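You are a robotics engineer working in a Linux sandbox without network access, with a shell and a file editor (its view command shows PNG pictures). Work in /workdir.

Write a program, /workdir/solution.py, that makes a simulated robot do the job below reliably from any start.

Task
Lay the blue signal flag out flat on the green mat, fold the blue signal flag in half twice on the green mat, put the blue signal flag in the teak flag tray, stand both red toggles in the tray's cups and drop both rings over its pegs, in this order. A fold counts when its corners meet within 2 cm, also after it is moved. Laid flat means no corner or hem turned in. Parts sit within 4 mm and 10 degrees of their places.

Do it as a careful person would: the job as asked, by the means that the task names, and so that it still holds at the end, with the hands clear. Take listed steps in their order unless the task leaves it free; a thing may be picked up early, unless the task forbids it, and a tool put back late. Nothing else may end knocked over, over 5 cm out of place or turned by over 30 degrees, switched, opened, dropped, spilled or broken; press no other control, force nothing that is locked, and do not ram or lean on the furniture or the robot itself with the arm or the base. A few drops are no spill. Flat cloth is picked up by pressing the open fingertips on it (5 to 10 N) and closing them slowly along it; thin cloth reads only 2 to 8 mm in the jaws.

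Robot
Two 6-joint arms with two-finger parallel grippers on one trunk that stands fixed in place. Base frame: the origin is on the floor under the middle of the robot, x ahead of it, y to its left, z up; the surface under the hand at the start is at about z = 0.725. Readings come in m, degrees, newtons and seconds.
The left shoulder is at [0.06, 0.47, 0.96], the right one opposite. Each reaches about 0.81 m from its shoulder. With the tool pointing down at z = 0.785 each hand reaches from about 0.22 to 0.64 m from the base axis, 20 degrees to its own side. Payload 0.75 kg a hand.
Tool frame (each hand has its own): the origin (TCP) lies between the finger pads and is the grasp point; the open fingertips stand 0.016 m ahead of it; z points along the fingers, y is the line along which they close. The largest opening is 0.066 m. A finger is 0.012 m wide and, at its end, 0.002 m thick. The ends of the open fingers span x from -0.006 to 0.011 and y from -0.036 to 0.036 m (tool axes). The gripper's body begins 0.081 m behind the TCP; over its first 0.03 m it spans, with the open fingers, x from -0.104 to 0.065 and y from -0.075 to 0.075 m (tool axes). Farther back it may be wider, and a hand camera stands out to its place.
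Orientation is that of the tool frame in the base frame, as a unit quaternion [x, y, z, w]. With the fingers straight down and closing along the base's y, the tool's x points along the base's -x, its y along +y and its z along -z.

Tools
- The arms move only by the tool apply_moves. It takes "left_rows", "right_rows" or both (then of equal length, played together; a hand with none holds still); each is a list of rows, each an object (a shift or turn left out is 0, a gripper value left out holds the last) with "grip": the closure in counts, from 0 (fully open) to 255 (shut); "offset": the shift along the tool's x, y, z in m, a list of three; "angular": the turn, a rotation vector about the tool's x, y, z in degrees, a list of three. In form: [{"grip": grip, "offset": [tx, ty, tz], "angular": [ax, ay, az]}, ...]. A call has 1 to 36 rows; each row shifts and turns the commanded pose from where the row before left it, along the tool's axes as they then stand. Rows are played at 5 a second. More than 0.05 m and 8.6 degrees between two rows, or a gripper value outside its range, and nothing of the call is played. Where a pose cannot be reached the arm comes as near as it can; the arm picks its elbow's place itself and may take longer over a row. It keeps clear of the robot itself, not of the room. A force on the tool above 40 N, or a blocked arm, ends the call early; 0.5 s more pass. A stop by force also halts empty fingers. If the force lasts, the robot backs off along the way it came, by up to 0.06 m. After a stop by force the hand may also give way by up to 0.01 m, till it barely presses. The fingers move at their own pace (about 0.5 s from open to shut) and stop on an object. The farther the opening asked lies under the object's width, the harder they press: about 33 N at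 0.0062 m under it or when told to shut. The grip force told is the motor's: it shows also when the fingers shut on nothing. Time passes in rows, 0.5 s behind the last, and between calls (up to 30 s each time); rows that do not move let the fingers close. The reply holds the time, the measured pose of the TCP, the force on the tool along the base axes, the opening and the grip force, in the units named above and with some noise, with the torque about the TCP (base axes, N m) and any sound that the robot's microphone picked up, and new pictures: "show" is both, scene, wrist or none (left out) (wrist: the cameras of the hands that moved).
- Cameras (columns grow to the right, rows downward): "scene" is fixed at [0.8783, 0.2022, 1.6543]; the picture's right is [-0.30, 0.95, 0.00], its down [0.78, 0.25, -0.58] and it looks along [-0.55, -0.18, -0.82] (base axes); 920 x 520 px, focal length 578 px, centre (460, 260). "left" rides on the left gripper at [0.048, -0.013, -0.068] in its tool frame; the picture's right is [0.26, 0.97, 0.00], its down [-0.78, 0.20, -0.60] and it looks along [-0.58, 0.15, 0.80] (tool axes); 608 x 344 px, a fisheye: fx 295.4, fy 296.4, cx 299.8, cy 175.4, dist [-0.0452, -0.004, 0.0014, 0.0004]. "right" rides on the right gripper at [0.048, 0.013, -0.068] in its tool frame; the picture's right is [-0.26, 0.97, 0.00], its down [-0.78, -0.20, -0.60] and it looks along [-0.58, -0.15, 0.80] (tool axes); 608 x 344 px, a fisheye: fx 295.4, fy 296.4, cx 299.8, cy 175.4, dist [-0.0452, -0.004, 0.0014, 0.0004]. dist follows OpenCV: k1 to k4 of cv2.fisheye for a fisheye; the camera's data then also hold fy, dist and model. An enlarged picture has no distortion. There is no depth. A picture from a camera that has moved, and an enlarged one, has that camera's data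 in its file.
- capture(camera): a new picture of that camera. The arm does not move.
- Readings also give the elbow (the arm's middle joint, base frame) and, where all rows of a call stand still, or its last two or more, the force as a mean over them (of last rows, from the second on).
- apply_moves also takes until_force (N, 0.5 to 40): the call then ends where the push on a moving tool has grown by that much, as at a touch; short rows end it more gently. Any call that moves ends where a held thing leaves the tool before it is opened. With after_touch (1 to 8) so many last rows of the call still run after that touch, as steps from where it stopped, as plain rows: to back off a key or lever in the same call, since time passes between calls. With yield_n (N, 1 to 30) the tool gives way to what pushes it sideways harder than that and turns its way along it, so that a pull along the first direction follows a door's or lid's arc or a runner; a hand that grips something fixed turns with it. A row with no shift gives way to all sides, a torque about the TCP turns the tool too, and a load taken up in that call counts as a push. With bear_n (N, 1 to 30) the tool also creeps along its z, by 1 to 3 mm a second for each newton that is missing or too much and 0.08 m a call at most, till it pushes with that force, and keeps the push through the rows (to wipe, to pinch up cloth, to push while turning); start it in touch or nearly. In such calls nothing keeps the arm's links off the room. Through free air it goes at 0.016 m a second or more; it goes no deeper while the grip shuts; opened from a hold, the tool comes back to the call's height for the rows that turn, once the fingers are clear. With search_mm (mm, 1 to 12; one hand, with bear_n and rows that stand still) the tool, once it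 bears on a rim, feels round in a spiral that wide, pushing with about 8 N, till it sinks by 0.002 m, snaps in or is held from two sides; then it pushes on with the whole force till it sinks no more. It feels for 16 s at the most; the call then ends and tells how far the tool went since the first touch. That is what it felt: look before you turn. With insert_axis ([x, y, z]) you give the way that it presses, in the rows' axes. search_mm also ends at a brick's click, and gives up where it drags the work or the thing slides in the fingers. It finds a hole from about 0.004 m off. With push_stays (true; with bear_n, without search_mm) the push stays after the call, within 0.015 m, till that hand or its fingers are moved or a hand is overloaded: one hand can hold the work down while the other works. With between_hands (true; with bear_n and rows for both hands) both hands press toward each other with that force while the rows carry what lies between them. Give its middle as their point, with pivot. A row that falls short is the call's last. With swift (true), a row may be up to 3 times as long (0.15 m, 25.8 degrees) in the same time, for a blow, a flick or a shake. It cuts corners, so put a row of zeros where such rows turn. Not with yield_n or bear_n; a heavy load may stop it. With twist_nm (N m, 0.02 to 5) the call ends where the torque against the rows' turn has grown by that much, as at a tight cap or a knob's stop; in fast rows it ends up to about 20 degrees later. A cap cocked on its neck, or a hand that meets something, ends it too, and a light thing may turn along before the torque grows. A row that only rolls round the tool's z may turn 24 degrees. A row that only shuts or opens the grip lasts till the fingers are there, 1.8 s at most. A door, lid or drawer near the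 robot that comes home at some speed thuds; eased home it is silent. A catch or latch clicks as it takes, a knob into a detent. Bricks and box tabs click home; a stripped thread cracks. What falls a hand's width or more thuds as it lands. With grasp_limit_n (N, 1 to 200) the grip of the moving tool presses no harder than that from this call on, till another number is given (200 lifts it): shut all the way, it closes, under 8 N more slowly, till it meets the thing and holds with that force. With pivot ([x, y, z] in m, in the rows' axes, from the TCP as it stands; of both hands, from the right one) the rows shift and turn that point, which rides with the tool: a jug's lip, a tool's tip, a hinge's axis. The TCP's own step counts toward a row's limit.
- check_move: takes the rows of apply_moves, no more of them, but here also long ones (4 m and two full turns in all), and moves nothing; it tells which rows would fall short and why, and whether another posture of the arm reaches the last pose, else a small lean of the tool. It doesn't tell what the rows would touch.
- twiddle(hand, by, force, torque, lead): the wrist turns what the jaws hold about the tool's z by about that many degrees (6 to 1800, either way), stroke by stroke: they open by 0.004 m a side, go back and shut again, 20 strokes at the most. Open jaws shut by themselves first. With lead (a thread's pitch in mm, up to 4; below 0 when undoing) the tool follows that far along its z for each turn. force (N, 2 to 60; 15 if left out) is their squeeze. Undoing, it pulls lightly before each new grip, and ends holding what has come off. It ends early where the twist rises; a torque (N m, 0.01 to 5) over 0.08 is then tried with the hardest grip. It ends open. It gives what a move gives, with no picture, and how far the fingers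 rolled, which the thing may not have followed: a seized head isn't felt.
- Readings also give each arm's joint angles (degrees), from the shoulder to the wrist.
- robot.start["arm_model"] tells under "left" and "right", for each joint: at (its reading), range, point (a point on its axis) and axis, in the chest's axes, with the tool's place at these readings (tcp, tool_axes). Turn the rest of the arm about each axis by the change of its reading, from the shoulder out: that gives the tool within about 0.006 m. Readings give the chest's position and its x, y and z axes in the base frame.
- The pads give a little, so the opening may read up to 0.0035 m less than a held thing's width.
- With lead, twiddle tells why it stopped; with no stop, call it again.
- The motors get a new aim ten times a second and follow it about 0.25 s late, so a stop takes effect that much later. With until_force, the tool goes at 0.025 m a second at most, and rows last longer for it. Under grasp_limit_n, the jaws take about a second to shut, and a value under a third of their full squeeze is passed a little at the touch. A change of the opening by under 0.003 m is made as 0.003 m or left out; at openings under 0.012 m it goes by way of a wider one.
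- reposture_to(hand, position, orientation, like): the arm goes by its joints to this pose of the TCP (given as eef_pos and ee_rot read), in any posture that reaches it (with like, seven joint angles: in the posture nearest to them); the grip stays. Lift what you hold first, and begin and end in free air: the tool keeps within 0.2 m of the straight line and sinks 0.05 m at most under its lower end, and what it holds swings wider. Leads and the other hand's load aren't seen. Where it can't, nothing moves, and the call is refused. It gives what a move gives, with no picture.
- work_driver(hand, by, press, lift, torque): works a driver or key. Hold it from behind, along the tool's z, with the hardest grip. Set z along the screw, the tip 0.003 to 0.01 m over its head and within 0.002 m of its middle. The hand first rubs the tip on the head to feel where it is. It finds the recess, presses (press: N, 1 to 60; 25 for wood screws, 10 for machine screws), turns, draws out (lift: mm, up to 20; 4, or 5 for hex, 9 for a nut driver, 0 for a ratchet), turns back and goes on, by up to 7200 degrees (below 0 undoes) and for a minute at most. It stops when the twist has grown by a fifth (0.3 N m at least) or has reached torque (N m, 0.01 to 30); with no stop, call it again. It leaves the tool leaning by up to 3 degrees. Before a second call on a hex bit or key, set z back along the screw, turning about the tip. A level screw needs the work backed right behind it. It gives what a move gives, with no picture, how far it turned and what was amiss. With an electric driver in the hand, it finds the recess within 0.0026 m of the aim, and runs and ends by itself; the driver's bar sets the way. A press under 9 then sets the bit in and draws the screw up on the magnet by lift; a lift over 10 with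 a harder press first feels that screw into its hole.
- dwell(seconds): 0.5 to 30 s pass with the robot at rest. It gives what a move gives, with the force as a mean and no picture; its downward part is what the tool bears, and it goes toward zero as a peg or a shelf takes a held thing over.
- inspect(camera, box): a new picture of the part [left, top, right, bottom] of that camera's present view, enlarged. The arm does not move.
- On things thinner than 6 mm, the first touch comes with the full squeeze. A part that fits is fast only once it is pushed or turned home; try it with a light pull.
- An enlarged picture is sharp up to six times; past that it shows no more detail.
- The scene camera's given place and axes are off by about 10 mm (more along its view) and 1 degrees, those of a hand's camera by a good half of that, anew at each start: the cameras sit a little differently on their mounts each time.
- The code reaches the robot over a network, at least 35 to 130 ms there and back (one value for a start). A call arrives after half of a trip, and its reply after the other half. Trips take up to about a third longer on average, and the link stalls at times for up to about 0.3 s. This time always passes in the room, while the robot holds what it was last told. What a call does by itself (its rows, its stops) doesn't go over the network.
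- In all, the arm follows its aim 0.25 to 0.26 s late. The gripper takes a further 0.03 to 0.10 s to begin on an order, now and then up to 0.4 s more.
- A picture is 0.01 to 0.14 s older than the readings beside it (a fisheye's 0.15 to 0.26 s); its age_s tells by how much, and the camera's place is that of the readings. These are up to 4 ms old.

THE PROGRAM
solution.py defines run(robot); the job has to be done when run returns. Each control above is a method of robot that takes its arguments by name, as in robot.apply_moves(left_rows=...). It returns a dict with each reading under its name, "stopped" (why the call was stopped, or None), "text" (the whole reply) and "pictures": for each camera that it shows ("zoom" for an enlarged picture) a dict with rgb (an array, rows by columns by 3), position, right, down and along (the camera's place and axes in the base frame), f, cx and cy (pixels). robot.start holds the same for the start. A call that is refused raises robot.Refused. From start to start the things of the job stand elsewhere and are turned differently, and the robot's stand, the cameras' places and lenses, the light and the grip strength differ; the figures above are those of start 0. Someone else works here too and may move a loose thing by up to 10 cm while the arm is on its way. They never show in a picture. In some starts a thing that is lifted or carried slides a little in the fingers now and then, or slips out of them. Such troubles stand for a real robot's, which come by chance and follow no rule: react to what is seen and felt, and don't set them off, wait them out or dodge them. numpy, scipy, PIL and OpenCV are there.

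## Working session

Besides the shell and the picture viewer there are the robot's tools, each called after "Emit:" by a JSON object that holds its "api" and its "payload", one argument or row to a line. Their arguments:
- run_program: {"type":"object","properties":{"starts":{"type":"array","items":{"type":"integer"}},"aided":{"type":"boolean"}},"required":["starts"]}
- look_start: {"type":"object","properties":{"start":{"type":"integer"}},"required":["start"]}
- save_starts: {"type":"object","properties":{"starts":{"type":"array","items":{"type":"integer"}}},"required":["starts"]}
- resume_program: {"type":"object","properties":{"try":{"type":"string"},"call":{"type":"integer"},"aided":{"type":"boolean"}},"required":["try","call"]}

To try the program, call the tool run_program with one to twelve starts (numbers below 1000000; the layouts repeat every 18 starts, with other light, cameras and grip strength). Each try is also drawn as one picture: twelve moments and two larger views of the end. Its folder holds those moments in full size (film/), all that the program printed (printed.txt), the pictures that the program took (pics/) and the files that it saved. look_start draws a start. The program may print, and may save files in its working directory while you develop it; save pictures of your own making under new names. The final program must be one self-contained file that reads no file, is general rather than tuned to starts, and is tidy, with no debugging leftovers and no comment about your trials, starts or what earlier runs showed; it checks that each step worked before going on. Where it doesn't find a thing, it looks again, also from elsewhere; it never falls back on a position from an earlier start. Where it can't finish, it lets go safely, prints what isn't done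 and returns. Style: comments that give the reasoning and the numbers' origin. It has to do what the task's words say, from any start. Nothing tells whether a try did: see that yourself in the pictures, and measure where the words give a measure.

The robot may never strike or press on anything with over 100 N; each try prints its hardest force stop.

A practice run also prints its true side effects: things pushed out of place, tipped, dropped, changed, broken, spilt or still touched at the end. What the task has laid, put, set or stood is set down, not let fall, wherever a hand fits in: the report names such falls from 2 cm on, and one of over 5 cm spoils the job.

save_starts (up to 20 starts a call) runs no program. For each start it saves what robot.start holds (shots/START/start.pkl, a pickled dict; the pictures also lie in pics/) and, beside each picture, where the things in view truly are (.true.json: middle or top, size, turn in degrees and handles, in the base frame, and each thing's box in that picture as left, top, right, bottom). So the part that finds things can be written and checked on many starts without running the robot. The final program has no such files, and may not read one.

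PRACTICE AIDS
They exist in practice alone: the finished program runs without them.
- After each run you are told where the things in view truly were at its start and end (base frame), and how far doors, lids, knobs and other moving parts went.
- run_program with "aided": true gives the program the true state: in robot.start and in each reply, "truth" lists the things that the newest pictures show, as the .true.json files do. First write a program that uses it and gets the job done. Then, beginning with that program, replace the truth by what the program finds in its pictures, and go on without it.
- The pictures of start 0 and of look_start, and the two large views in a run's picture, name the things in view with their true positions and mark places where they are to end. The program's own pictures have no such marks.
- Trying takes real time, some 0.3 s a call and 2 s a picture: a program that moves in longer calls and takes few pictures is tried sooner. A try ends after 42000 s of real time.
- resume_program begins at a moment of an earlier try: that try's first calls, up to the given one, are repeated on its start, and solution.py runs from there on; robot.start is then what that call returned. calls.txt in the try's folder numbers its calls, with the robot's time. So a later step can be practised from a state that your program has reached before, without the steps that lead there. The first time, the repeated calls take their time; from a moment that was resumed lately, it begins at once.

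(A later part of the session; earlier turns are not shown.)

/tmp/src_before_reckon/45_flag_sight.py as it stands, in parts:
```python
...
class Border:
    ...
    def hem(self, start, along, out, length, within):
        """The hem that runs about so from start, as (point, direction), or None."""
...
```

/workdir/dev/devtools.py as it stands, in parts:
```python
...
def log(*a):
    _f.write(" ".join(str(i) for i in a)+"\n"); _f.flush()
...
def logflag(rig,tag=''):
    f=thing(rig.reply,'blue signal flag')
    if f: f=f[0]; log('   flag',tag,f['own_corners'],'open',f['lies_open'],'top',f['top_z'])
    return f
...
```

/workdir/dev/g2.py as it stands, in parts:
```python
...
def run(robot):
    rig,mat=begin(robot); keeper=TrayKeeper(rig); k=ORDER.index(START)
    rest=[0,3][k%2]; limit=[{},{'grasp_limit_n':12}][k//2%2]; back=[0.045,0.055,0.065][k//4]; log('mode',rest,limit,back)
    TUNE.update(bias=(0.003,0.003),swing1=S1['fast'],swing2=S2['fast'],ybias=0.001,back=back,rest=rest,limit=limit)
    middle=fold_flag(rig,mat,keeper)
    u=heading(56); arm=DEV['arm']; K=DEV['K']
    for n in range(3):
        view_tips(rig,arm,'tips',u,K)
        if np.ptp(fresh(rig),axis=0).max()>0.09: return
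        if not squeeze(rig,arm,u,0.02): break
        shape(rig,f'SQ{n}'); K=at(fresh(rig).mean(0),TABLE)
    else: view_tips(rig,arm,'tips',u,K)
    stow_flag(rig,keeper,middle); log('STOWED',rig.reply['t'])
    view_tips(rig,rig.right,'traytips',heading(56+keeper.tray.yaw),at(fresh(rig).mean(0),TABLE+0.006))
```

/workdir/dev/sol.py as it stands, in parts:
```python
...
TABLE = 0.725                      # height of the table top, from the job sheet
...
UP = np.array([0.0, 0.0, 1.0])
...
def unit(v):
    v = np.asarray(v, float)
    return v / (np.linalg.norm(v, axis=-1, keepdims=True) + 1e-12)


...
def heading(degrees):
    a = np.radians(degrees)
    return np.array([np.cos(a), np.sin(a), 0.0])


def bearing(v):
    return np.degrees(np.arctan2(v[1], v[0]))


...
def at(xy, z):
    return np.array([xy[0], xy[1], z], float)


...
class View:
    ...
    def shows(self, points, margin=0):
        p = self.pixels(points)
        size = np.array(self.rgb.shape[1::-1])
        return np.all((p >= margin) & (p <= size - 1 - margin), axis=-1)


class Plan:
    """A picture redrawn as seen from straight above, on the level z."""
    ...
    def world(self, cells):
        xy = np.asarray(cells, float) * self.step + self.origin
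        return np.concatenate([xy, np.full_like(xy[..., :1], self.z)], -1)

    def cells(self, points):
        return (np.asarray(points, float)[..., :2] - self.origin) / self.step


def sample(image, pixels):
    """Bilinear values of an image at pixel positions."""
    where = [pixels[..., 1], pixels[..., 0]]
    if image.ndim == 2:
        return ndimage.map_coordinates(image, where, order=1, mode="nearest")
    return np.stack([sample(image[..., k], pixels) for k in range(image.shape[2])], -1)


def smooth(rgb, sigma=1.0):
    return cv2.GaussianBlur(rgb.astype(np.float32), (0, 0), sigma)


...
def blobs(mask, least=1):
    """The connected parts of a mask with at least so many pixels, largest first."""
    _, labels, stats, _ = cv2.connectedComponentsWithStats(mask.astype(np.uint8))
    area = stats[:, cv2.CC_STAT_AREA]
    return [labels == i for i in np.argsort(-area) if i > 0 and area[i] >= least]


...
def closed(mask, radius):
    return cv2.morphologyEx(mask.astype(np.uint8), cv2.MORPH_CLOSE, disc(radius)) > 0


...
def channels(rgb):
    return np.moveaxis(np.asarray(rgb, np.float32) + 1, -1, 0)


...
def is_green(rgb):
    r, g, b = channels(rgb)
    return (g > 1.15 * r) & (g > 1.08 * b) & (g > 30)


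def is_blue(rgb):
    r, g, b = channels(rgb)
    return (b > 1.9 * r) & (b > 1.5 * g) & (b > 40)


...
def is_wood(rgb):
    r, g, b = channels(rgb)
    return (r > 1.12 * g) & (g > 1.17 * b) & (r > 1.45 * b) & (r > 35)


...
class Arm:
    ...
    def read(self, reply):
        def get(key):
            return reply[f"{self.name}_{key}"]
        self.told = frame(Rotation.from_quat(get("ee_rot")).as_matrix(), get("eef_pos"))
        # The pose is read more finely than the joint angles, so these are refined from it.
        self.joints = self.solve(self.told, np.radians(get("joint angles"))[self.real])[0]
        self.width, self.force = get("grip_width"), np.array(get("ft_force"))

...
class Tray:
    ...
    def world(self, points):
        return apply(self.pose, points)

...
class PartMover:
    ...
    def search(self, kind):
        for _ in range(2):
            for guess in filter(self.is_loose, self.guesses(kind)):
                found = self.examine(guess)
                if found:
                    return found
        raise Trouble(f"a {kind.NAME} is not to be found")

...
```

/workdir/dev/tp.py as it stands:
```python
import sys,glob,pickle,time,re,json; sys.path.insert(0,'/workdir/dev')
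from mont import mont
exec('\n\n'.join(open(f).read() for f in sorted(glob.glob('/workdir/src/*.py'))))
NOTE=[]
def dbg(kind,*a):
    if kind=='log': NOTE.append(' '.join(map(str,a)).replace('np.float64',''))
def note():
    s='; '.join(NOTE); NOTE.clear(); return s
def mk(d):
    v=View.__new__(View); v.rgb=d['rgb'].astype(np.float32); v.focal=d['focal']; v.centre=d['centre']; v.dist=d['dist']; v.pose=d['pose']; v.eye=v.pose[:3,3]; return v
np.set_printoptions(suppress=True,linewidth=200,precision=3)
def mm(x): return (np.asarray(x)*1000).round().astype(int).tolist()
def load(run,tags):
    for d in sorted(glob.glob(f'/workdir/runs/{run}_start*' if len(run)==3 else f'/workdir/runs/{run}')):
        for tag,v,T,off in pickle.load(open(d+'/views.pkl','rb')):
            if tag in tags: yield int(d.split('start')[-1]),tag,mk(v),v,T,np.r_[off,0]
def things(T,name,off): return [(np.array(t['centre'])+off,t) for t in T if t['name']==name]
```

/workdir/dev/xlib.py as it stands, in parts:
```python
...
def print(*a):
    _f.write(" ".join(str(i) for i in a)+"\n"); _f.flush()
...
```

View /workdir/dev/m.png

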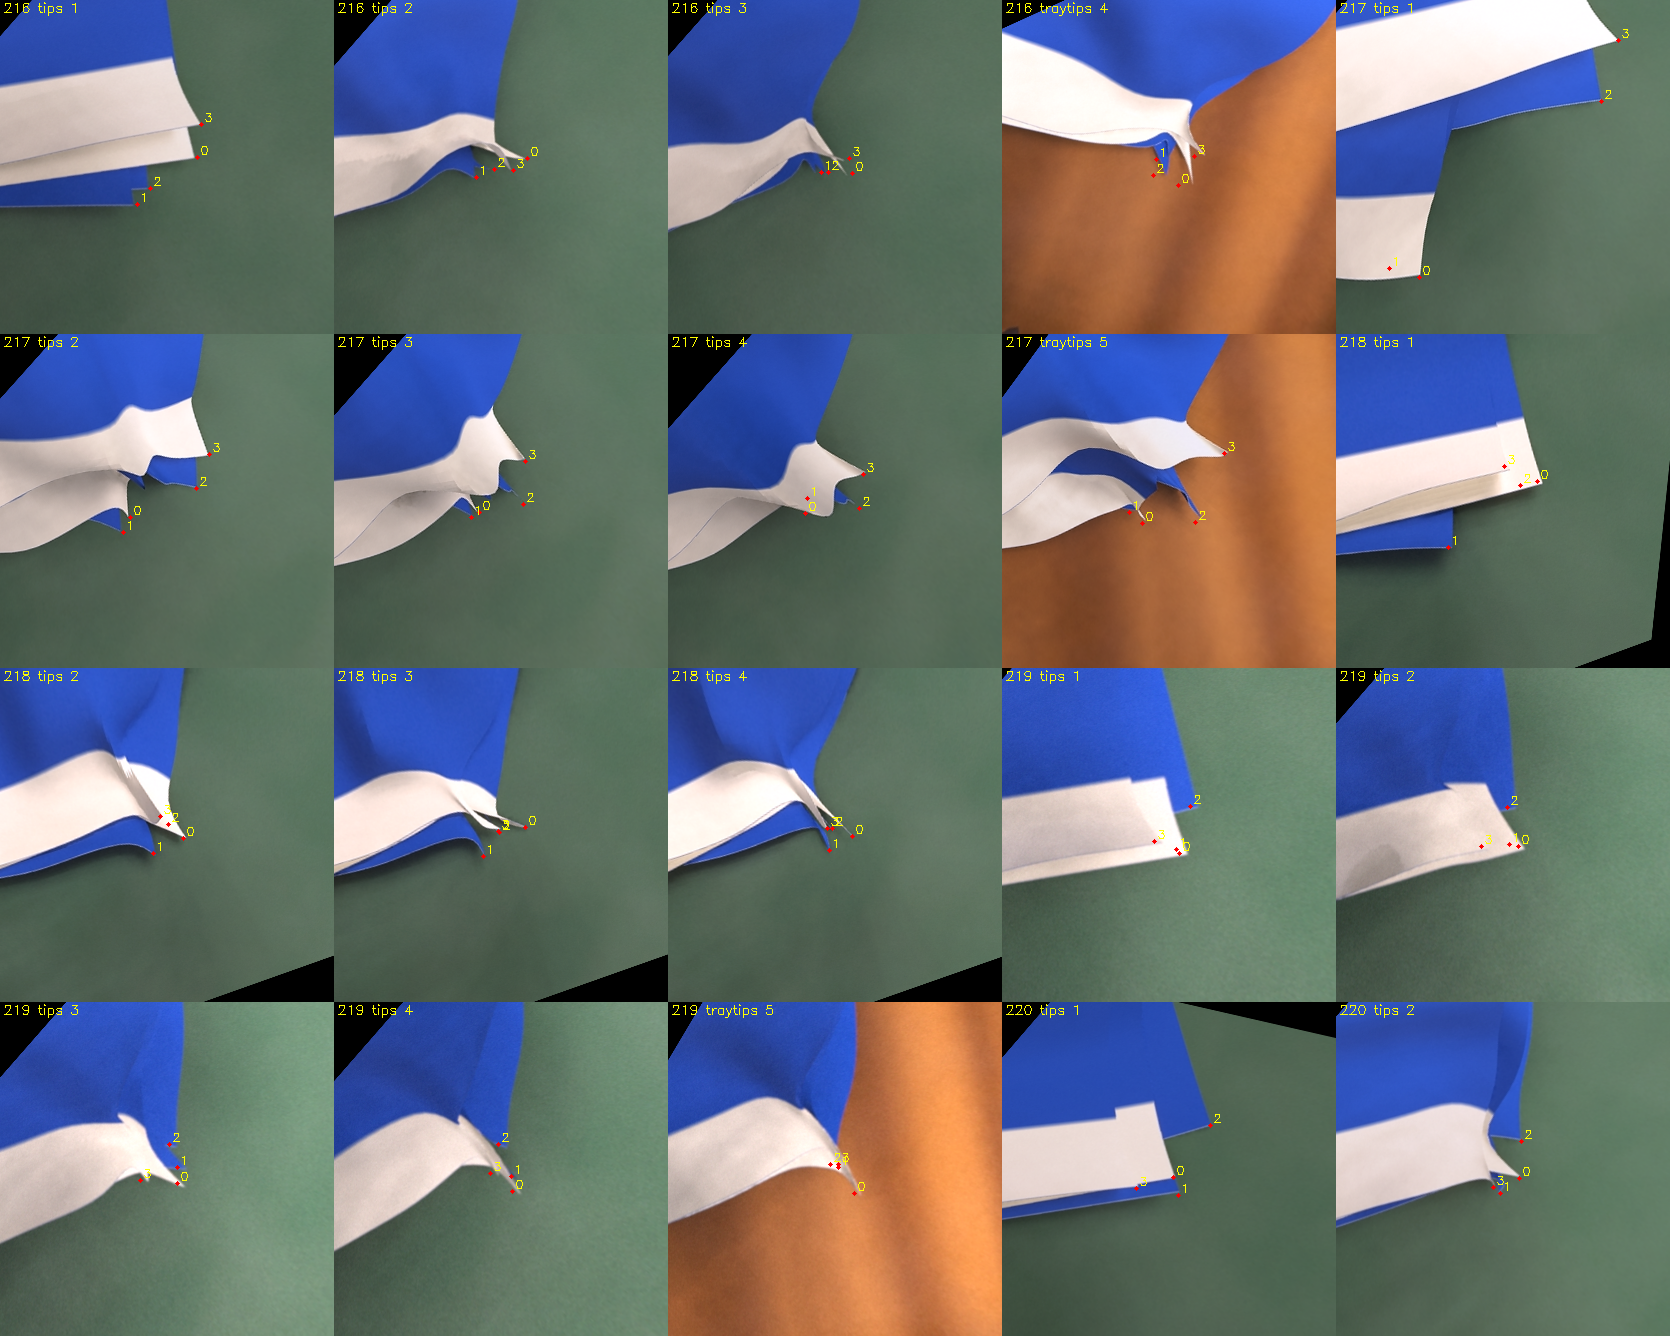

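```bash
cd /workdir; cat >> src/45_flag_sight.py <<'EOF'


def loose_corners(view, near, out):
    """The corner tips that stand out of the folded flag near a point, and the way they point.

    out is about the way from the flag's middle to them. Returns None if there are none.
    """
    plan = Plan(view, near, 0.075, near[2] + 0.004, 0.0004)
    rgb = smooth(plan.rgb, 0.8)
    r, g, b = channels(rgb)
    # White cloth takes on a little of the colour of the mat or the tray under it.
    white = (b > 0.72 * r) & (r > 0.93 * g) & (g > 0.45 * np.percentile(g, 99))
    clear = view.shows(plan.points, 1)
    parts = blobs(closed((is_blue(rgb) | white | (b > 1.15 * np.maximum(r, g)) & (b > 60)) & clear, 2), 3000)
    if not parts:
        return None
    contour = max(cv2.findContours(parts[0].astype(np.uint8), cv2.RETR_EXTERNAL, cv2.CHAIN_APPROX_NONE)[0], key=len)[:, 0]
    points = plan.world(contour)
    # How far the outline turns round each point, over 4 mm to either side.
    before, after = unit(points - np.roll(points, 10, 0)), unit(np.roll(points, -10, 0) - points)
    sharpness = np.degrees(np.arctan2(-np.cross(before, after)[:, 2] + 0.05, np.sum(before * after, 1)))
    ground = (is_green(rgb) | is_wood(rgb)) & clear
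    outside = plan.cells(points + 0.003 * unit(before - after))
    whole = ndimage.binary_erosion(clear, iterations=12)[contour[:, 1], contour[:, 0]]
    tips = points[(sharpness > 55) & (sharpness == ndimage.maximum_filter1d(sharpness, 13, mode="wrap"))
                  & whole & (sample(ground.astype(float), outside) > 0.5)]
    if not len(tips):
        return None
    # Every corner is equally far from the flag's middle; what lies well behind is a ripple in a hem.
    tips = tips[tips @ out > (tips @ out).max() - 0.03]
    cloth = plan.points[parts[0]]
    cloth = cloth[np.linalg.norm(cloth - tips.mean(0), axis=1) < 0.055]
    return tips - 0.004 * UP, unit(tips.mean(0) - cloth.mean(0))
EOF
cat > /tmp/tv.py <<'EOF'
exec(open('/workdir/dev/tp.py').read())
ims=[];n={}
run=sys.argv[1]; lo,hi=int(sys.argv[2]),int(sys.argv[3])
for s,tag,v,raw,T,off in load(run,('tips','traytips')):
    if raw['dist'] is not None: continue
    C=np.array([t for t in T if t['name']=='blue signal flag'][0]['own_corners'])+off
    z=TABLE+0.006*(tag!='tips'); K=at(C.mean(0),z)
    res=loose_corners(v,K,heading(50))
    P=Plan(v,K,0.05,z+0.004,0.0004); im=np.clip(P.rgb,0,255).astype(np.uint8).copy()
    for i,c in enumerate(C):
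        q=P.cells(c); cv2.circle(im,tuple(np.round(q).astype(int)),2,(255,0,0),-1)
    n[s]=n.get(s,0)+1; H=np.linalg.norm((C[:,None]-C)[...,:2],axis=2).max(); txt='none'
    if res:
        for t in res[0]: cv2.circle(im,tuple(np.round(P.cells(t)).astype(int)),5,(255,255,0),1)
        txt=f"{np.linalg.norm(res[0][:,None]-res[0],axis=2).max()*1000:.0f} u{bearing(res[1]):.0f}"
    cv2.putText(im,f'{s}.{n[s]} H{H*1000:.0f} V{txt}',(3,240),0,0.45,(255,255,0),1); ims.append(im)
ims=ims[lo:hi]; W=7
while len(ims)%W: ims.append(ims[0]*0)
cv2.imwrite('/workdir/dev/m.png',np.vstack([np.hstack(ims[i:i+W]) for i in range(0,len(ims),W)])[...,::-1])
EOF
python3 /tmp/tv.py 046 0 42
```

```text
(no output)
```

View /workdir/dev/m.png

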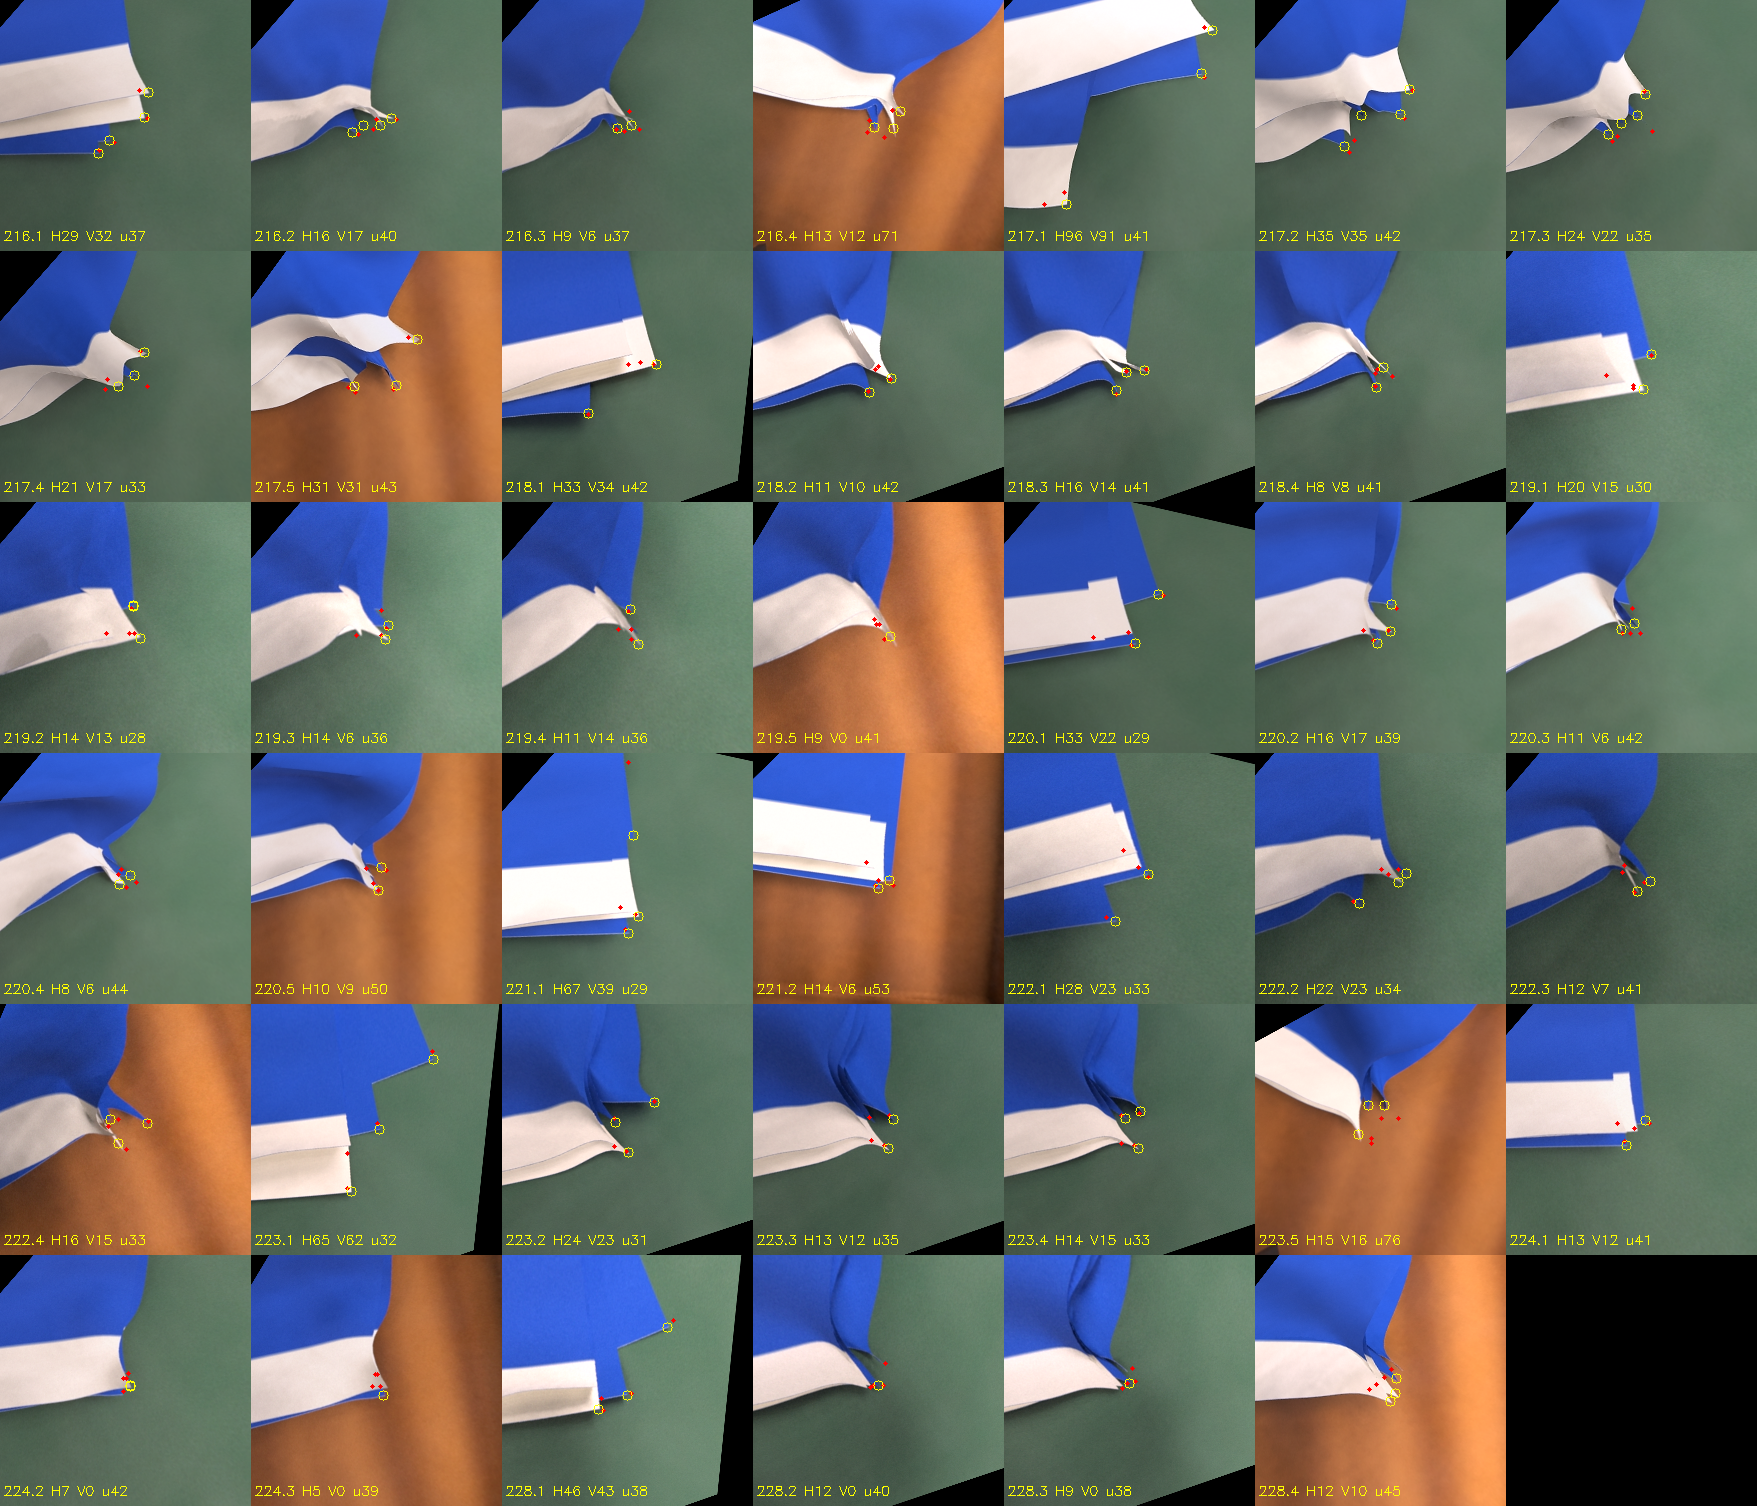

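```bash
cd /workdir; cat > /tmp/sp2.py <<'EOF'
import glob,re,json,numpy as np
out=[]
for d in sorted(glob.glob('/workdir/runs/0[34]*_start*')):
    r=int(d.split('/')[-1][:3]); s=int(d.split('start')[-1])
    if r<36 or r in(40,41,42,43): continue
    L=open(d+'/log.txt').read().split('\n'); first=True
    for i,l in enumerate(L):
        if l.startswith('S flat') and 'V outer' in L[i-2]:
            if first: first=False; continue
            C=np.array(json.loads(re.search(r'C (\[\[.*?\]\])',l).group(1)),float)[:,:2]
            def get(x): return [None if t=='None' else np.array(json.loads(t),float) for t in re.findall(r'None|\[.*?\]',x)]
            O=get(L[i-2]); E=get(L[i-1]); E=[o if e is None else e for o,e in zip(O,E)]
            def sf(P): return np.array([300,378,300,378])-np.linalg.norm(P-np.roll(P,1,0),axis=1)
            out.append((r,s,'True' in l,sf(C),sf(C+O),sf(C+E)))
T=np.array([o[3] for o in out]);O=np.array([o[4] for o in out]);E=np.array([o[5] for o in out])
np.set_printoptions(precision=1,suppress=True)
for n,X in(('outer',O),('exact',E)): print(n,(X-T).mean(0),(X-T).std(0),(X-T).min(0),(X-T).max(0))
for o in out:
    if o[2] and max(o[3][0],o[3][2],o[4][0],o[4][2])>7: print(o[0],o[1],o[3],o[4],o[5])
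EOF
python3 /tmp/sp2.py; cat src/46_tray_sight.py | head -40
```

```text
outer [-6.2  2.7 -1.8  1.9] [1.8 3.  1.7 1.5] [-11.   -3.   -6.   -3.9] [ 0.  25.   1.6  5.9]
exact [ 0.2  1.5 -1.5 -5.4] [3.7 6.1 4.2 1.5] [-12.  -41.1  -5.  -10. ] [12.1 25.  33.6  2.2]
37 222 [15.6  6.9  1.9 13.9] [ 9.8 14.9  1.6 10. ] [ 7.9  8.8 -0.3  5. ]
39 216 [8. 8. 1. 7.] [-2. 11. -0. 10.] [ 3.9 11.  -1.  -1.1]
45 218 [ 0.9  5.  11.9  4.8] [-6.1  8.   7.9  6.7] [-0.   7.   7.9 -1.1]
45 224 [-0.   7.9 10.9  6. ] [-7.  12.   7.9  9.9] [ 2.   9.9  6.9 -0. ]
46 232 [23.7  2.3  0.6 15. ] [20.9  5.6 -0.2 19. ] [11.7  4.7 -1.3  5. ]
# ---------------------------------------------------------------- seeing rigid things

class Outline:
    """The rim of a mask in a picture, as points where its rays meet the table."""

    def __init__(self, view, mask, is_ground, depth=0.0):
        """Only those rims count behind which the mask goes on for the given depth."""
        p, n = edges(smooth(255 * mask, 1.2), 25)
        size = np.array(mask.shape[::-1])
        keep = np.all((p > 5) & (p < size - 6), axis=1) & is_ground(sample(smooth(view.rgb), p - 4 * n))
        points = view.on_level(p, TABLE)
        if depth:
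            along = unit(view.on_level(p + n[:, ::-1] * [-1, 1], TABLE) - points)
            keep &= sample(mask * 1.0, view.pixels(points + depth * np.cross(UP, along))) > 0.5
        self.points = points[keep][::2, :2]
        self.eye = view.eye

    def misses(self, body):
        """How far each point lies outside the shadow that a convex body casts from the camera."""
        shadow = self.eye + (body - self.eye) * ((TABLE - self.eye[2]) / (body[:, 2:] - self.eye[2]))
        hull = shadow[cv2.convexHull(shadow[:, :2].astype(np.float32), returnPoints=False)[:, 0], :2]
        normals = unit((np.roll(hull, -1, 0) - hull)[:, ::-1] * [1, -1])
        return (self.points @ normals.T - np.sum(hull * normals, 1)).max(1)


def fit_body(outlines, body, guess, scales):
    """The numbers for which body(numbers) fits the outlines, and the share of points that agree."""
    def misses(x):
        return np.concatenate([o.misses(body(x)) for o in outlines])
    x = np.array(guess, float)
    if len(misses(x)) < 15:
        return x, 0.0
    for scale in scales:
        x = least_squares(misses, x, loss="cauchy", f_scale=scale, x_scale="jac", max_nfev=25).x
    return x, np.mean(np.abs(misses(x)) < 2 * scales[-1])


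def box_corners(low, high):
    return np.array(list(itertools.product(*zip(low, high))), float)
```

```bash
cd /workdir; cat src/70_parts.py; cat src/47_part_sight.py
```

```text
# ---------------------------------------------------------------- stowing toggles and rings

# Only the left hand reaches the loose parts and only the right one the tray, so
# each part is passed on by this place on the mat.
HANDOVER = np.array([0.31, 0.0, TABLE])
# A lying toggle is taken along the first bearing with the fingers leaning back, and stood
# up along the second with them leaning forward: the hand stays 28 mm off the table both times.
LYING_YAW, LYING_LEAN, RAISING_YAW = -45, -35, 120


def nimble(arm, T):
    return arm.stretch(T) < REACH and platform_gap(T) > 0.012 and arm.posture(T) is not None


def standing(held, yaw, bottom):
    """The tool pose that stands a held part, given in tool axes, upright on this point."""
    R = attitude(yaw)
    R = turn(unit(np.cross(R @ held.axis, -UP)) * np.radians(held.tilt)) @ R
    return frame(R, bottom + UP * held.HALF - R @ held.centre)


class PartMover:
    """Finds the toggles and rings and brings them to their cups and pegs."""

    def __init__(self, rig, keeper):
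        self.rig, self.keeper = rig, keeper
        self.seated, self.misses, self.last = [], 0, None

    def arm_for(self, point):
        """The arm that works at this place; the other one gets out of its way."""
        rig = self.rig
        arm, other = (rig.right, rig.left) if point[1] < 0.04 else (rig.left, rig.right)
        retire(rig, [other])
        return arm

    def guesses(self, kind):
        """Places where such a part may be: where it just was, then by the scene camera, then by the hands'."""
        rig, half = self.rig, np.array([0.19, 0.22])
        if self.last is not None:
            yield kind(self.last)
        retire(rig, rig.arms)
        scene = rig.look(rig.scene)
        # The mat comes first, so that the hand-over place is free for the next part.
        for middle in ([0.4, 0.0], [0.4, 0.38], [0.4, -0.38]):
            view = rig.close_up(rig.scene, scene, box_corners(at(middle - half, TABLE), at(middle + half, TABLE)))
            dbg('keep', rig, 'zone', view)
            yield from kind.candidates(view, middle, half)
        for y, x in itertools.product((0.32, 0.54, 0.08, -0.16, -0.4), (0.32, 0.52)):
            arm = self.arm_for([x, y])
            view = rig.peer({arm: lookout(arm, at([x, y], TABLE), 0.26, arm.outward([x, y]))}, jaws={arm: JAW})[arm]
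            dbg('keep', rig, 'sweep', view)
            yield from kind.candidates(view, [x, y], 0.15)

    def is_loose(self, part):
        return all(np.linalg.norm((part.centre - seat)[:2]) > 0.022 for seat in self.seated)

    def examine(self, guess):
        """The part near this guess from close by, with the picture that shows it; or None."""
        rig, arm = self.rig, self.arm_for(guess.centre)
        pose = lookout(arm, guess.centre, 0.19, arm.outward(guess.centre))
        if arm.posture(pose) is None or platform_gap(pose) < 0.012:
            return None
        view = rig.peer({arm: pose}, jaws={arm: JAW})[arm]
        dbg('keep', rig, 'look', view)
        for rough in list(filter(self.is_loose, guess.candidates(view, guess.centre, 0.05)))[:2]:
            zoom = rig.close_up(arm, view, box_corners(rough.centre - 0.03, rough.centre + 0.03))
            part = rough.fitted(zoom)
            dbg('part', rig, 'lookz', part, zoom)
            if part:
                return part, zoom
        return None

    def search(self, kind):
        for _ in range(2):
            for guess in filter(self.is_loose, self.guesses(kind)):
                found = self.examine(guess)
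                if found:
                    return found
        raise Trouble(f"a {kind.NAME} is not to be found")

    def grasps(self, arm, part, view):
        """Tool poses that take the part across its level diameter, the best first."""
        ways = []
        if part.tilt < 12:
            # The fingertips need free ground, which shows no edges.
            plan = Plan(view, part.centre, 0.03, part.centre[2] + part.GRIP, 0.0005)
            clutter = np.linalg.norm(slopes(plan.rgb, 1.5), axis=(2, 3))
            for turned in range(-120, 121, 20):
                R = attitude(arm.outward(part.centre) + turned)
                x, y = np.moveaxis(np.abs((plan.points - part.centre) @ R[:, :2]), -1, 0)
                cost = clutter[(x < 0.008) & (np.abs(y - part.WIDTH / 2 - 0.007) < 0.005)].mean()
                ways.append((cost + 1e-4 * abs(turned), R, part.GRIP))
        else:
            for yaw, sign in ((bearing(part.axis), -1), (bearing(-part.axis), 1)):
                turned = abs(wrapped(yaw - arm.outward(part.centre))) / 180
                ways.append((2 + turned, attitude(yaw), 0.0))
                if part.tilt < 45:
                    ways.append((turned, attitude(yaw, sign * min(part.tilt, 33)), part.GRIP))
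                elif np.linalg.norm(part.centre - HANDOVER) < 0.05 and abs(wrapped(yaw - LYING_YAW)) < 25:
                    ways.append((0, attitude(yaw, LYING_LEAN), -sign * part.GRIP))
        # The middle of the pads lies 2.5 mm toward the camera from the tool's axis.
        poses = [tips_at(part.centre + shift * part.axis + R @ [-0.0025, 0, part.BITE], R)
                 for _, R, shift in sorted(ways, key=lambda way: way[0])]
        return [T for T in poses if nimble(arm, T)]

    def grips(self, arm, part):
        """Whether the jaws read this part's width, less the 1.5 mm that the pads give."""
        return abs(arm.width + 0.0015 - part.WIDTH) < 0.003

    def pick(self, arm, part, view):
        """Take the part; returns it in tool axes, or None with the hand open and clear."""
        rig, grasps = self.rig, self.grasps(arm, part, view)
        if not grasps:
            raise Trouble(f"a {part.NAME} lies out of reach")
        # After a miss the hand comes another way, and opens less so that it fits into a gap.
        grasp, opening = grasps[2 * (self.misses // 2) % len(grasps)], part.WIDTH + (0.015, 0.008)[self.misses % 2]
        view = rig.peer({arm: shifted(grasp, -0.04 * grasp[:3, 2])}, 0.06, jaws={arm: opening})[arm]
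        zoom = rig.close_up(arm, view, part.surround(0.008))
        fresh = part.fitted(zoom, known=True)
        dbg('part', rig, 'hoverz', fresh, zoom)
        if fresh is None:
            return None
        grasp = shifted(grasp, fresh.centre - part.centre)
        rig.home_in({arm: grasp}, (0.02, 0.009, 0.0))
        dbg('goal', rig, 'grasp', arm, grasp)
        if tips_of(arm.pose)[2] < tips_of(grasp)[2] + 0.003:
            rig.hold([arm], 3, jaws={arm: 0})
            dbg('arm', rig, 'shut', arm)
            if self.grips(arm, part):
                self.misses = 0
                return fresh.moved(inverse(arm.pose))
        self.misses += 1
        self.let_go(arm, opening)
        return None

    def let_go(self, arm, opening):
        self.rig.hold([arm], 2, jaws={arm: opening})
        self.rig.move({arm: [shifted(arm.pose, UP * h) for h in (0.012, 0.045)]}, 0.08)

    def carry(self, arm, held, pose, clearance):
        """Bring the held part to a pose with its bottom so high, and measure it in the jaws there.

        Returns it and the camera's picture; a part that has slipped out is None.
        """
        rig = self.rig
        below = tips_of(arm.pose)[2] - held.moved(arm.pose).points()[:, 2].min()
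        view = rig.peer({arm: pose}, clearance + max(below, 0.0 if held.tilt < 30 else 0.02))[arm]
        fresh = None
        if self.grips(arm, held):
            part = held.moved(arm.pose)
            zoom = rig.close_up(arm, view, part.surround(0.008))
            fresh = part.fitted(zoom, known=True) or part
            dbg('part', rig, 'heldz', fresh, zoom)
        dbg('arm', rig, 'carried', arm)
        return fresh and fresh.moved(inverse(arm.pose)), view

    def set_down(self, arm, held):
        """Stand the held part on the hand-over place, or lay it there if it is held crosswise."""
        def goal():
            if held.tilt < 25:
                return standing(held, arm.outward(HANDOVER), HANDOVER)
            if arm is self.rig.right and held.RED and held.tilt < 65 and abs(bearing(held.axis)) < 20:
                return standing(held, RAISING_YAW, HANDOVER)
            R = attitude(LYING_YAW)
            return frame(R, HANDOVER - at(R @ held.centre, (held.points() @ R[2]).min()))
        opening, self.last = held.WIDTH + 0.012, HANDOVER + UP * held.HALF
        held, _ = self.carry(arm, held, shifted(goal(), UP * 0.025), 0.032)
        if held and not self.rig.reply["stopped"]:
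            self.rig.home_in({arm: goal()}, (0.014, 0.006, 0.0005))
            dbg('goal', self.rig, 'down', arm, goal())
        self.let_go(arm, opening)

    def enter(self, held, mouth):
        """Lower the held part from the pose at its socket's mouth to its seat; tells whether it went in."""
        rig, arm = self.rig, self.rig.right
        for _ in range(3):
            rig.move({arm: shifted(mouth, UP * 0.018)}, 0.1)
            rig.home_in({arm: mouth}, (0.011, 0.006, 0.0015))
            dbg('goal', rig, 'mouth', arm, mouth)
            if np.linalg.norm((arm.pose - mouth)[:2, 3]) < held.PLAY:
                break
        for depth in (0.0035, 0.007):
            rig.move({arm: shifted(mouth, -UP * depth)}, 0.04, free=False)
            dbg('goal', rig, 'in', arm, mouth)
            if arm.force[2] > 8:
                rig.move({arm: shifted(mouth, UP * 0.012)}, 0.06)
                return False
        bottom = held.moved(arm.pose).centre[2] - held.HALF
        rig.move({arm: shifted(arm.pose, UP * (TABLE + held.SEAT - bottom))}, 0.04)
        dbg('goal', rig, 'seat', arm, mouth)
        return True

    def insert(self, held, socket):
        """Put the part that the right hand holds into its cup or over its peg, or else set it down."""
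        rig, arm, tray = self.rig, self.rig.right, self.keeper.tray
        expected, ahead, opening = tray.world(socket), heading(tray.yaw), held.WIDTH + 0.009
        # What is measured is least sure along the camera's view, so further attempts aim to either side.
        for shift in (0.0, -0.0013, 0.0013):
            # The part waits 22 mm beyond the socket, where it does not hide it.
            hover = standing(held, tray.yaw, at(expected + 0.022 * ahead, TABLE + held.CARRY))
            held, view = self.carry(arm, held, hover, held.CARRY)
            if held is None:
                break
            zoom = rig.close_up(arm, view, box_corners(expected - 0.022, expected + 0.022))
            top = held.SOCKET(expected).fitted(zoom)
            dbg('keep', rig, 'socketz', zoom)
            dbg('log', 'socket off', top and mm(top.centre - expected), 'held', mm(held.centre), round(held.tilt))
            if top is None or held.tilt > 15:
                return self.set_down(arm, held)
            if self.enter(held, standing(held, tray.yaw, top.centre + shift * ahead)):
                break
        else:
            return self.set_down(arm, held)
        self.let_go(arm, opening)

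    def bring(self, kind, socket):
        """Take one loose part, by way of the hand-over place, to this socket."""
        for _ in range(10):
            part, view = self.search(kind)
            arm, self.last = self.arm_for(part.centre), part.centre
            held = self.pick(arm, part, view)
            if held and arm is self.rig.right and held.tilt < 15:
                self.last = None
                return self.insert(held, socket)
            if held:
                self.set_down(arm, held)

    def vacant(self, kind, sockets):
        """Those of the sockets that hold no such part within 4 mm and 10 degrees, by a fresh look."""
        rig, arm = self.rig, self.arm_for(HANDOVER)
        self.keeper.find()
        self.keeper.make_room(HANDOVER[0], HANDOVER[1] - 0.06)
        tray, vacant = self.keeper.tray, []
        view = rig.peer({arm: lookout(arm, tray.world(sockets).mean(0), 0.19, tray.yaw)})[arm]
        for socket in sockets:
            seat = kind(at(tray.world(socket), TABLE + Tray.SEATS + kind.HALF))
            zoom = rig.close_up(arm, view, seat.surround(0.012))
            part = seat.fitted(zoom, known=True)
            dbg('part', rig, 'seatz', part, zoom)
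            if part and part.tilt < 10 and np.abs(part.centre - seat.centre).max() < 0.007:
                self.seated.append(part.centre)
            else:
                vacant.append(socket)
        return vacant

    def stow(self, kind, sockets):
        for _ in range(8):
            self.seated = []
            vacant = self.vacant(kind, sockets)
            if not vacant:
                return
            self.bring(kind, vacant[0])
        raise Trouble(f"a {kind.NAME} does not go into its place")
# ---------------------------------------------------------------- seeing toggles and rings

def spokes(axes, count):
    """So many directions square to each axis, evenly spread."""
    axes = np.asarray(axes)[..., None, :]
    first = unit(np.cross(axes, [0.3, 0.5, 0.8]))
    angle = np.arange(count)[:, None] * 2 * np.pi / count
    return np.cos(angle) * first + np.sin(angle) * np.cross(axes, first)


def climb(score, start, spread, rounds, count):
    """The numbers with the best score, by sampling ever more narrowly round the best eighth."""
    chance, mean, cover = np.random.default_rng(0), np.array(start, float), np.diag(np.square(spread))
    for _ in range(rounds):
        x = chance.multivariate_normal(mean, cover, count)
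        best = x[np.argsort(-score(x))[:count // 8]]
        mean, cover = best.mean(0), 0.7 * np.cov(best.T) + 0.3 * cover
    return mean


def slopes(rgb, sigma):
    """The relative change of each colour over one sigma, along columns and rows."""
    level = np.log(smooth(rgb, sigma) + 0.3 * rgb.mean() + 1)
    return np.stack(np.gradient(level, axis=(1, 0)), -1) * sigma


def edginess(change, along):
    """How clearly an edge runs in this direction; the roots keep a few strong edges from ruling."""
    across, along = (np.linalg.norm(np.einsum("...ck,...k->...c", change, w), axis=-1)
                     for w in (along[..., ::-1] * [-1, 1], along))
    return np.sqrt(across) - 0.7 * np.sqrt(along)


class Part:
    """A toggle or a ring: a turned body with its middle and its axis, which points upward.

    Both are glossy and mirror the colours round them, so they are measured by their edges.
    """

    def __init__(self, centre, axis=UP):
        self.centre, self.axis = np.array(centre, float), unit(axis) * (1 if axis[2] >= 0 else -1)
        self.tilt = np.degrees(np.arccos(min(self.axis[2], 1)))

    def moved(self, T):
        return type(self)(apply(T, self.centre), T[:3, :3] @ self.axis)

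    def points(self):
        return np.vstack([self.centre + self.WIDTH / 2 * spokes(self.axis, 16) + height * self.axis
                          for height in np.linspace(-self.HALF, self.HALF, 7)])

    def surround(self, margin):
        return box_corners(self.points().min(0) - margin, self.points().max(0) + margin)

    def fitted(self, view, known=False):
        """The part as a close picture shows it near this place, or None; known: so is its axis."""
        scale = view.focal[0] / ((self.centre - view.eye) @ view.pose[:3, 2])
        changes = [slopes(view.rgb, blur * scale) for blur in (0.0007, 0.00025)]
        ray, fits = unit(self.centre - view.eye), []
        # A search with a free tilt may take one edge for another, so the expected tilt is tried too.
        for seed, sway in itertools.product([self] if known else self.seeds(view), (0.015, 0.15)):
            def poses(x):
                return (seed.centre + x[:, :2] @ spokes(ray, 4)[:2] + x[:, 2:3] * ray,
                        unit(seed.axis + x[:, 3:] @ spokes(seed.axis, 4)[:2]))

            def score(x, change):
                centres, axes = poses(x)
                pixels = view.pixels(self.curves(centres[:, None], axes[:, None], view.eye))
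                cells = np.clip(pixels.round(), 0, np.array(change.shape[1::-1]) - 1).astype(int)
                return edginess(change[cells[..., 1], cells[..., 0]], unit(np.gradient(pixels, axis=2))).mean((0, 2))
            x = climb(lambda x: score(x, changes[0]), np.zeros(5), [0.002, 0.002, 0.005, sway, sway], 7, 200)
            x = climb(lambda x: score(x, changes[1]), x, [0.0006, 0.0006, 0.003, 0.04, 0.04], 9, 120)[None]
            fits.append((score(x, changes[1])[0], type(self)(*(p[0] for p in poses(x)))))
        quality, part = max(fits, key=lambda fit: fit[0])
        dbg('log', self.NAME, 'fit', sorted([float(f[0].round(2)) for f in fits])[::-1][:3])
        red = is_red(sample(smooth(view.rgb), view.pixels(part.centre + np.outer([-0.7, 0.7], self.HALF * part.axis))))
        return part if quality > self.LEAST and red.any() == self.RED else None


class Socket(Part):
    """The top of a cup or peg, known by its circles: each has a radius and lies so far below the top."""
    HALF, RED, LEAST = 0.0, False, 0.17

    def seeds(self, view):
        return [self] + [type(self)(self.centre + 0.005 * way) for way in spokes(UP, 4)]

    def curves(self, centres, axes, eye):
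        return np.array([centres + radius * spokes(axes[:, 0], 28) - depth * axes for radius, depth in self.CIRCLES])


class Cup(Socket):
    NAME, WIDTH, CIRCLES = "cup", 0.026, [(0.013, 0.0), (0.0107, 0.0), (0.0097, 0.001)]


class Peg(Socket):
    NAME, WIDTH, CIRCLES = "peg", 0.012, [(0.006, 0.002), (0.0038, 0.0)]


class Ring(Part):
    NAME, WIDTH, HALF, RED = "ring", 0.030, 0.0035, False
    GRIP, BITE = 0.0, 0.0032       # where along its axis it is held, and how far the tips pass that point
    LEAST = 0.19                   # its edges score 0.25 and more, other things 0.15 at most
    SOCKET, PLAY = Peg, 0.003      # its place, and how far off that it still goes home
    CARRY, SEAT = 0.062, 0.013     # the height of its bottom over the seated toggles, and where it is let go

    @staticmethod
    def candidates(view, middle, half):
        """Places where edges run round a middle on all sides, the likeliest first."""
        plan = Plan(view, middle, half, TABLE + 0.009)
        change = slopes(plan.rgb, 0.9)
        grey = plan.rgb.min(2) > 0.35 * plan.rgb.max(2)
        y, x = np.mgrid[-17:18, -17:18]
        sectors = []
        for way in (heading(angle)[:2] for angle in range(0, 360, 45)):
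            kernel = (np.abs(np.hypot(x, y) - 12) < 4.5) & (x * way[0] + y * way[1] > 0.92 * np.hypot(x, y))
            edge = edginess(change, way[::-1] * [-1, 1]) * grey
            sectors.append(cv2.filter2D(edge.astype(np.float32), -1, kernel / kernel.sum()))
        score = np.sort(sectors, axis=0)[:5].mean(0) * view.shows(plan.points, 4)
        peaks = np.argwhere((score == ndimage.maximum_filter(score, 21)) & (score > 0.08))
        peaks = peaks[np.argsort(-score[tuple(peaks.T)])[:4]]
        return [Ring(plan.world(p[::-1])) for p in peaks]

    def seeds(self, view):
        """A tilted circle looks the same from two sides, so the search begins at several tilts."""
        return [self] + [Ring(self.centre, UP + 0.45 * heading(angle)) for angle in range(0, 360, 90)]

    @staticmethod
    def curves(centres, axes, eye):
        """Its outer and inner outline, and the three creases that run 30 degrees apart along its top."""
        outward = spokes(axes[:, 0], 28)
        core = centres + 0.0115 * outward
        rim = unit(np.cross(np.cross(axes, outward), eye - core))
        creases = [np.cos(a) * axes + np.sin(a) * outward for a in np.radians([-30, 0, 30])]
        return core + 0.0035 * np.array([rim, -rim] + creases)


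class Toggle(Part):
    NAME, WIDTH, HALF, RED = "toggle", 0.018, 0.0225, True
    GRIP, BITE = 0.0125, 0.005
    LEAST = 0.17
    SOCKET, PLAY = Cup, 0.0012
    CARRY, SEAT = 0.045, 0.011

    @staticmethod
    def candidates(view, middle, half):
        plan = Plan(view, middle, half, TABLE + 0.02)
        red = opened(closed(is_red(smooth(plan.rgb)), 4), 3) & view.shows(plan.points)
        places = [plan.points[part].mean(0) for part in blobs(red, 120) if part.sum() < 4000]
        # The one nearest to the robot's middle goes first, so that it is not carried over the other.
        return [Toggle(p) for p in sorted(places, key=lambda p: np.linalg.norm(p - HANDOVER))]

    def seeds(self, view):
        """Standing on the table or the board, or lying any way round."""
        def level(z):
            return view.on_level(view.pixels(self.centre), TABLE + z)
        return ([Toggle(level(z)) for z in (0.0225, 0.0315)]
                + [Toggle(level(0.011), heading(angle)) for angle in range(0, 180, 30)])

    @staticmethod
    def curves(centres, axes, eye):
        """Its two sides, the rim of the nearer end, and the front of its groove and its farther end."""
        near = axes * np.sign(np.sum(axes * (eye - centres), -1, keepdims=True))
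        side = 0.009 * unit(np.cross(near, eye - centres))
        angle = np.linspace(0.1, np.pi - 0.1, 16)[:, None]
        front = np.cos(angle) * side + np.sin(angle) * np.cross(side, near)
        heights = np.r_[np.linspace(-0.02, -0.005, 8), np.linspace(0.005, 0.02, 8)][:, None]
        # From the side, the outline takes in its 1 mm chamfers.
        end = 0.0215 + 0.0006 * (np.sum(near * unit(eye - centres), -1, keepdims=True) < 0.5)
        return centres + np.array([heights * near + side, heights * near - side, end * near - front]
                                  + [h * near + front for h in (end, 0.004, -end)])
```

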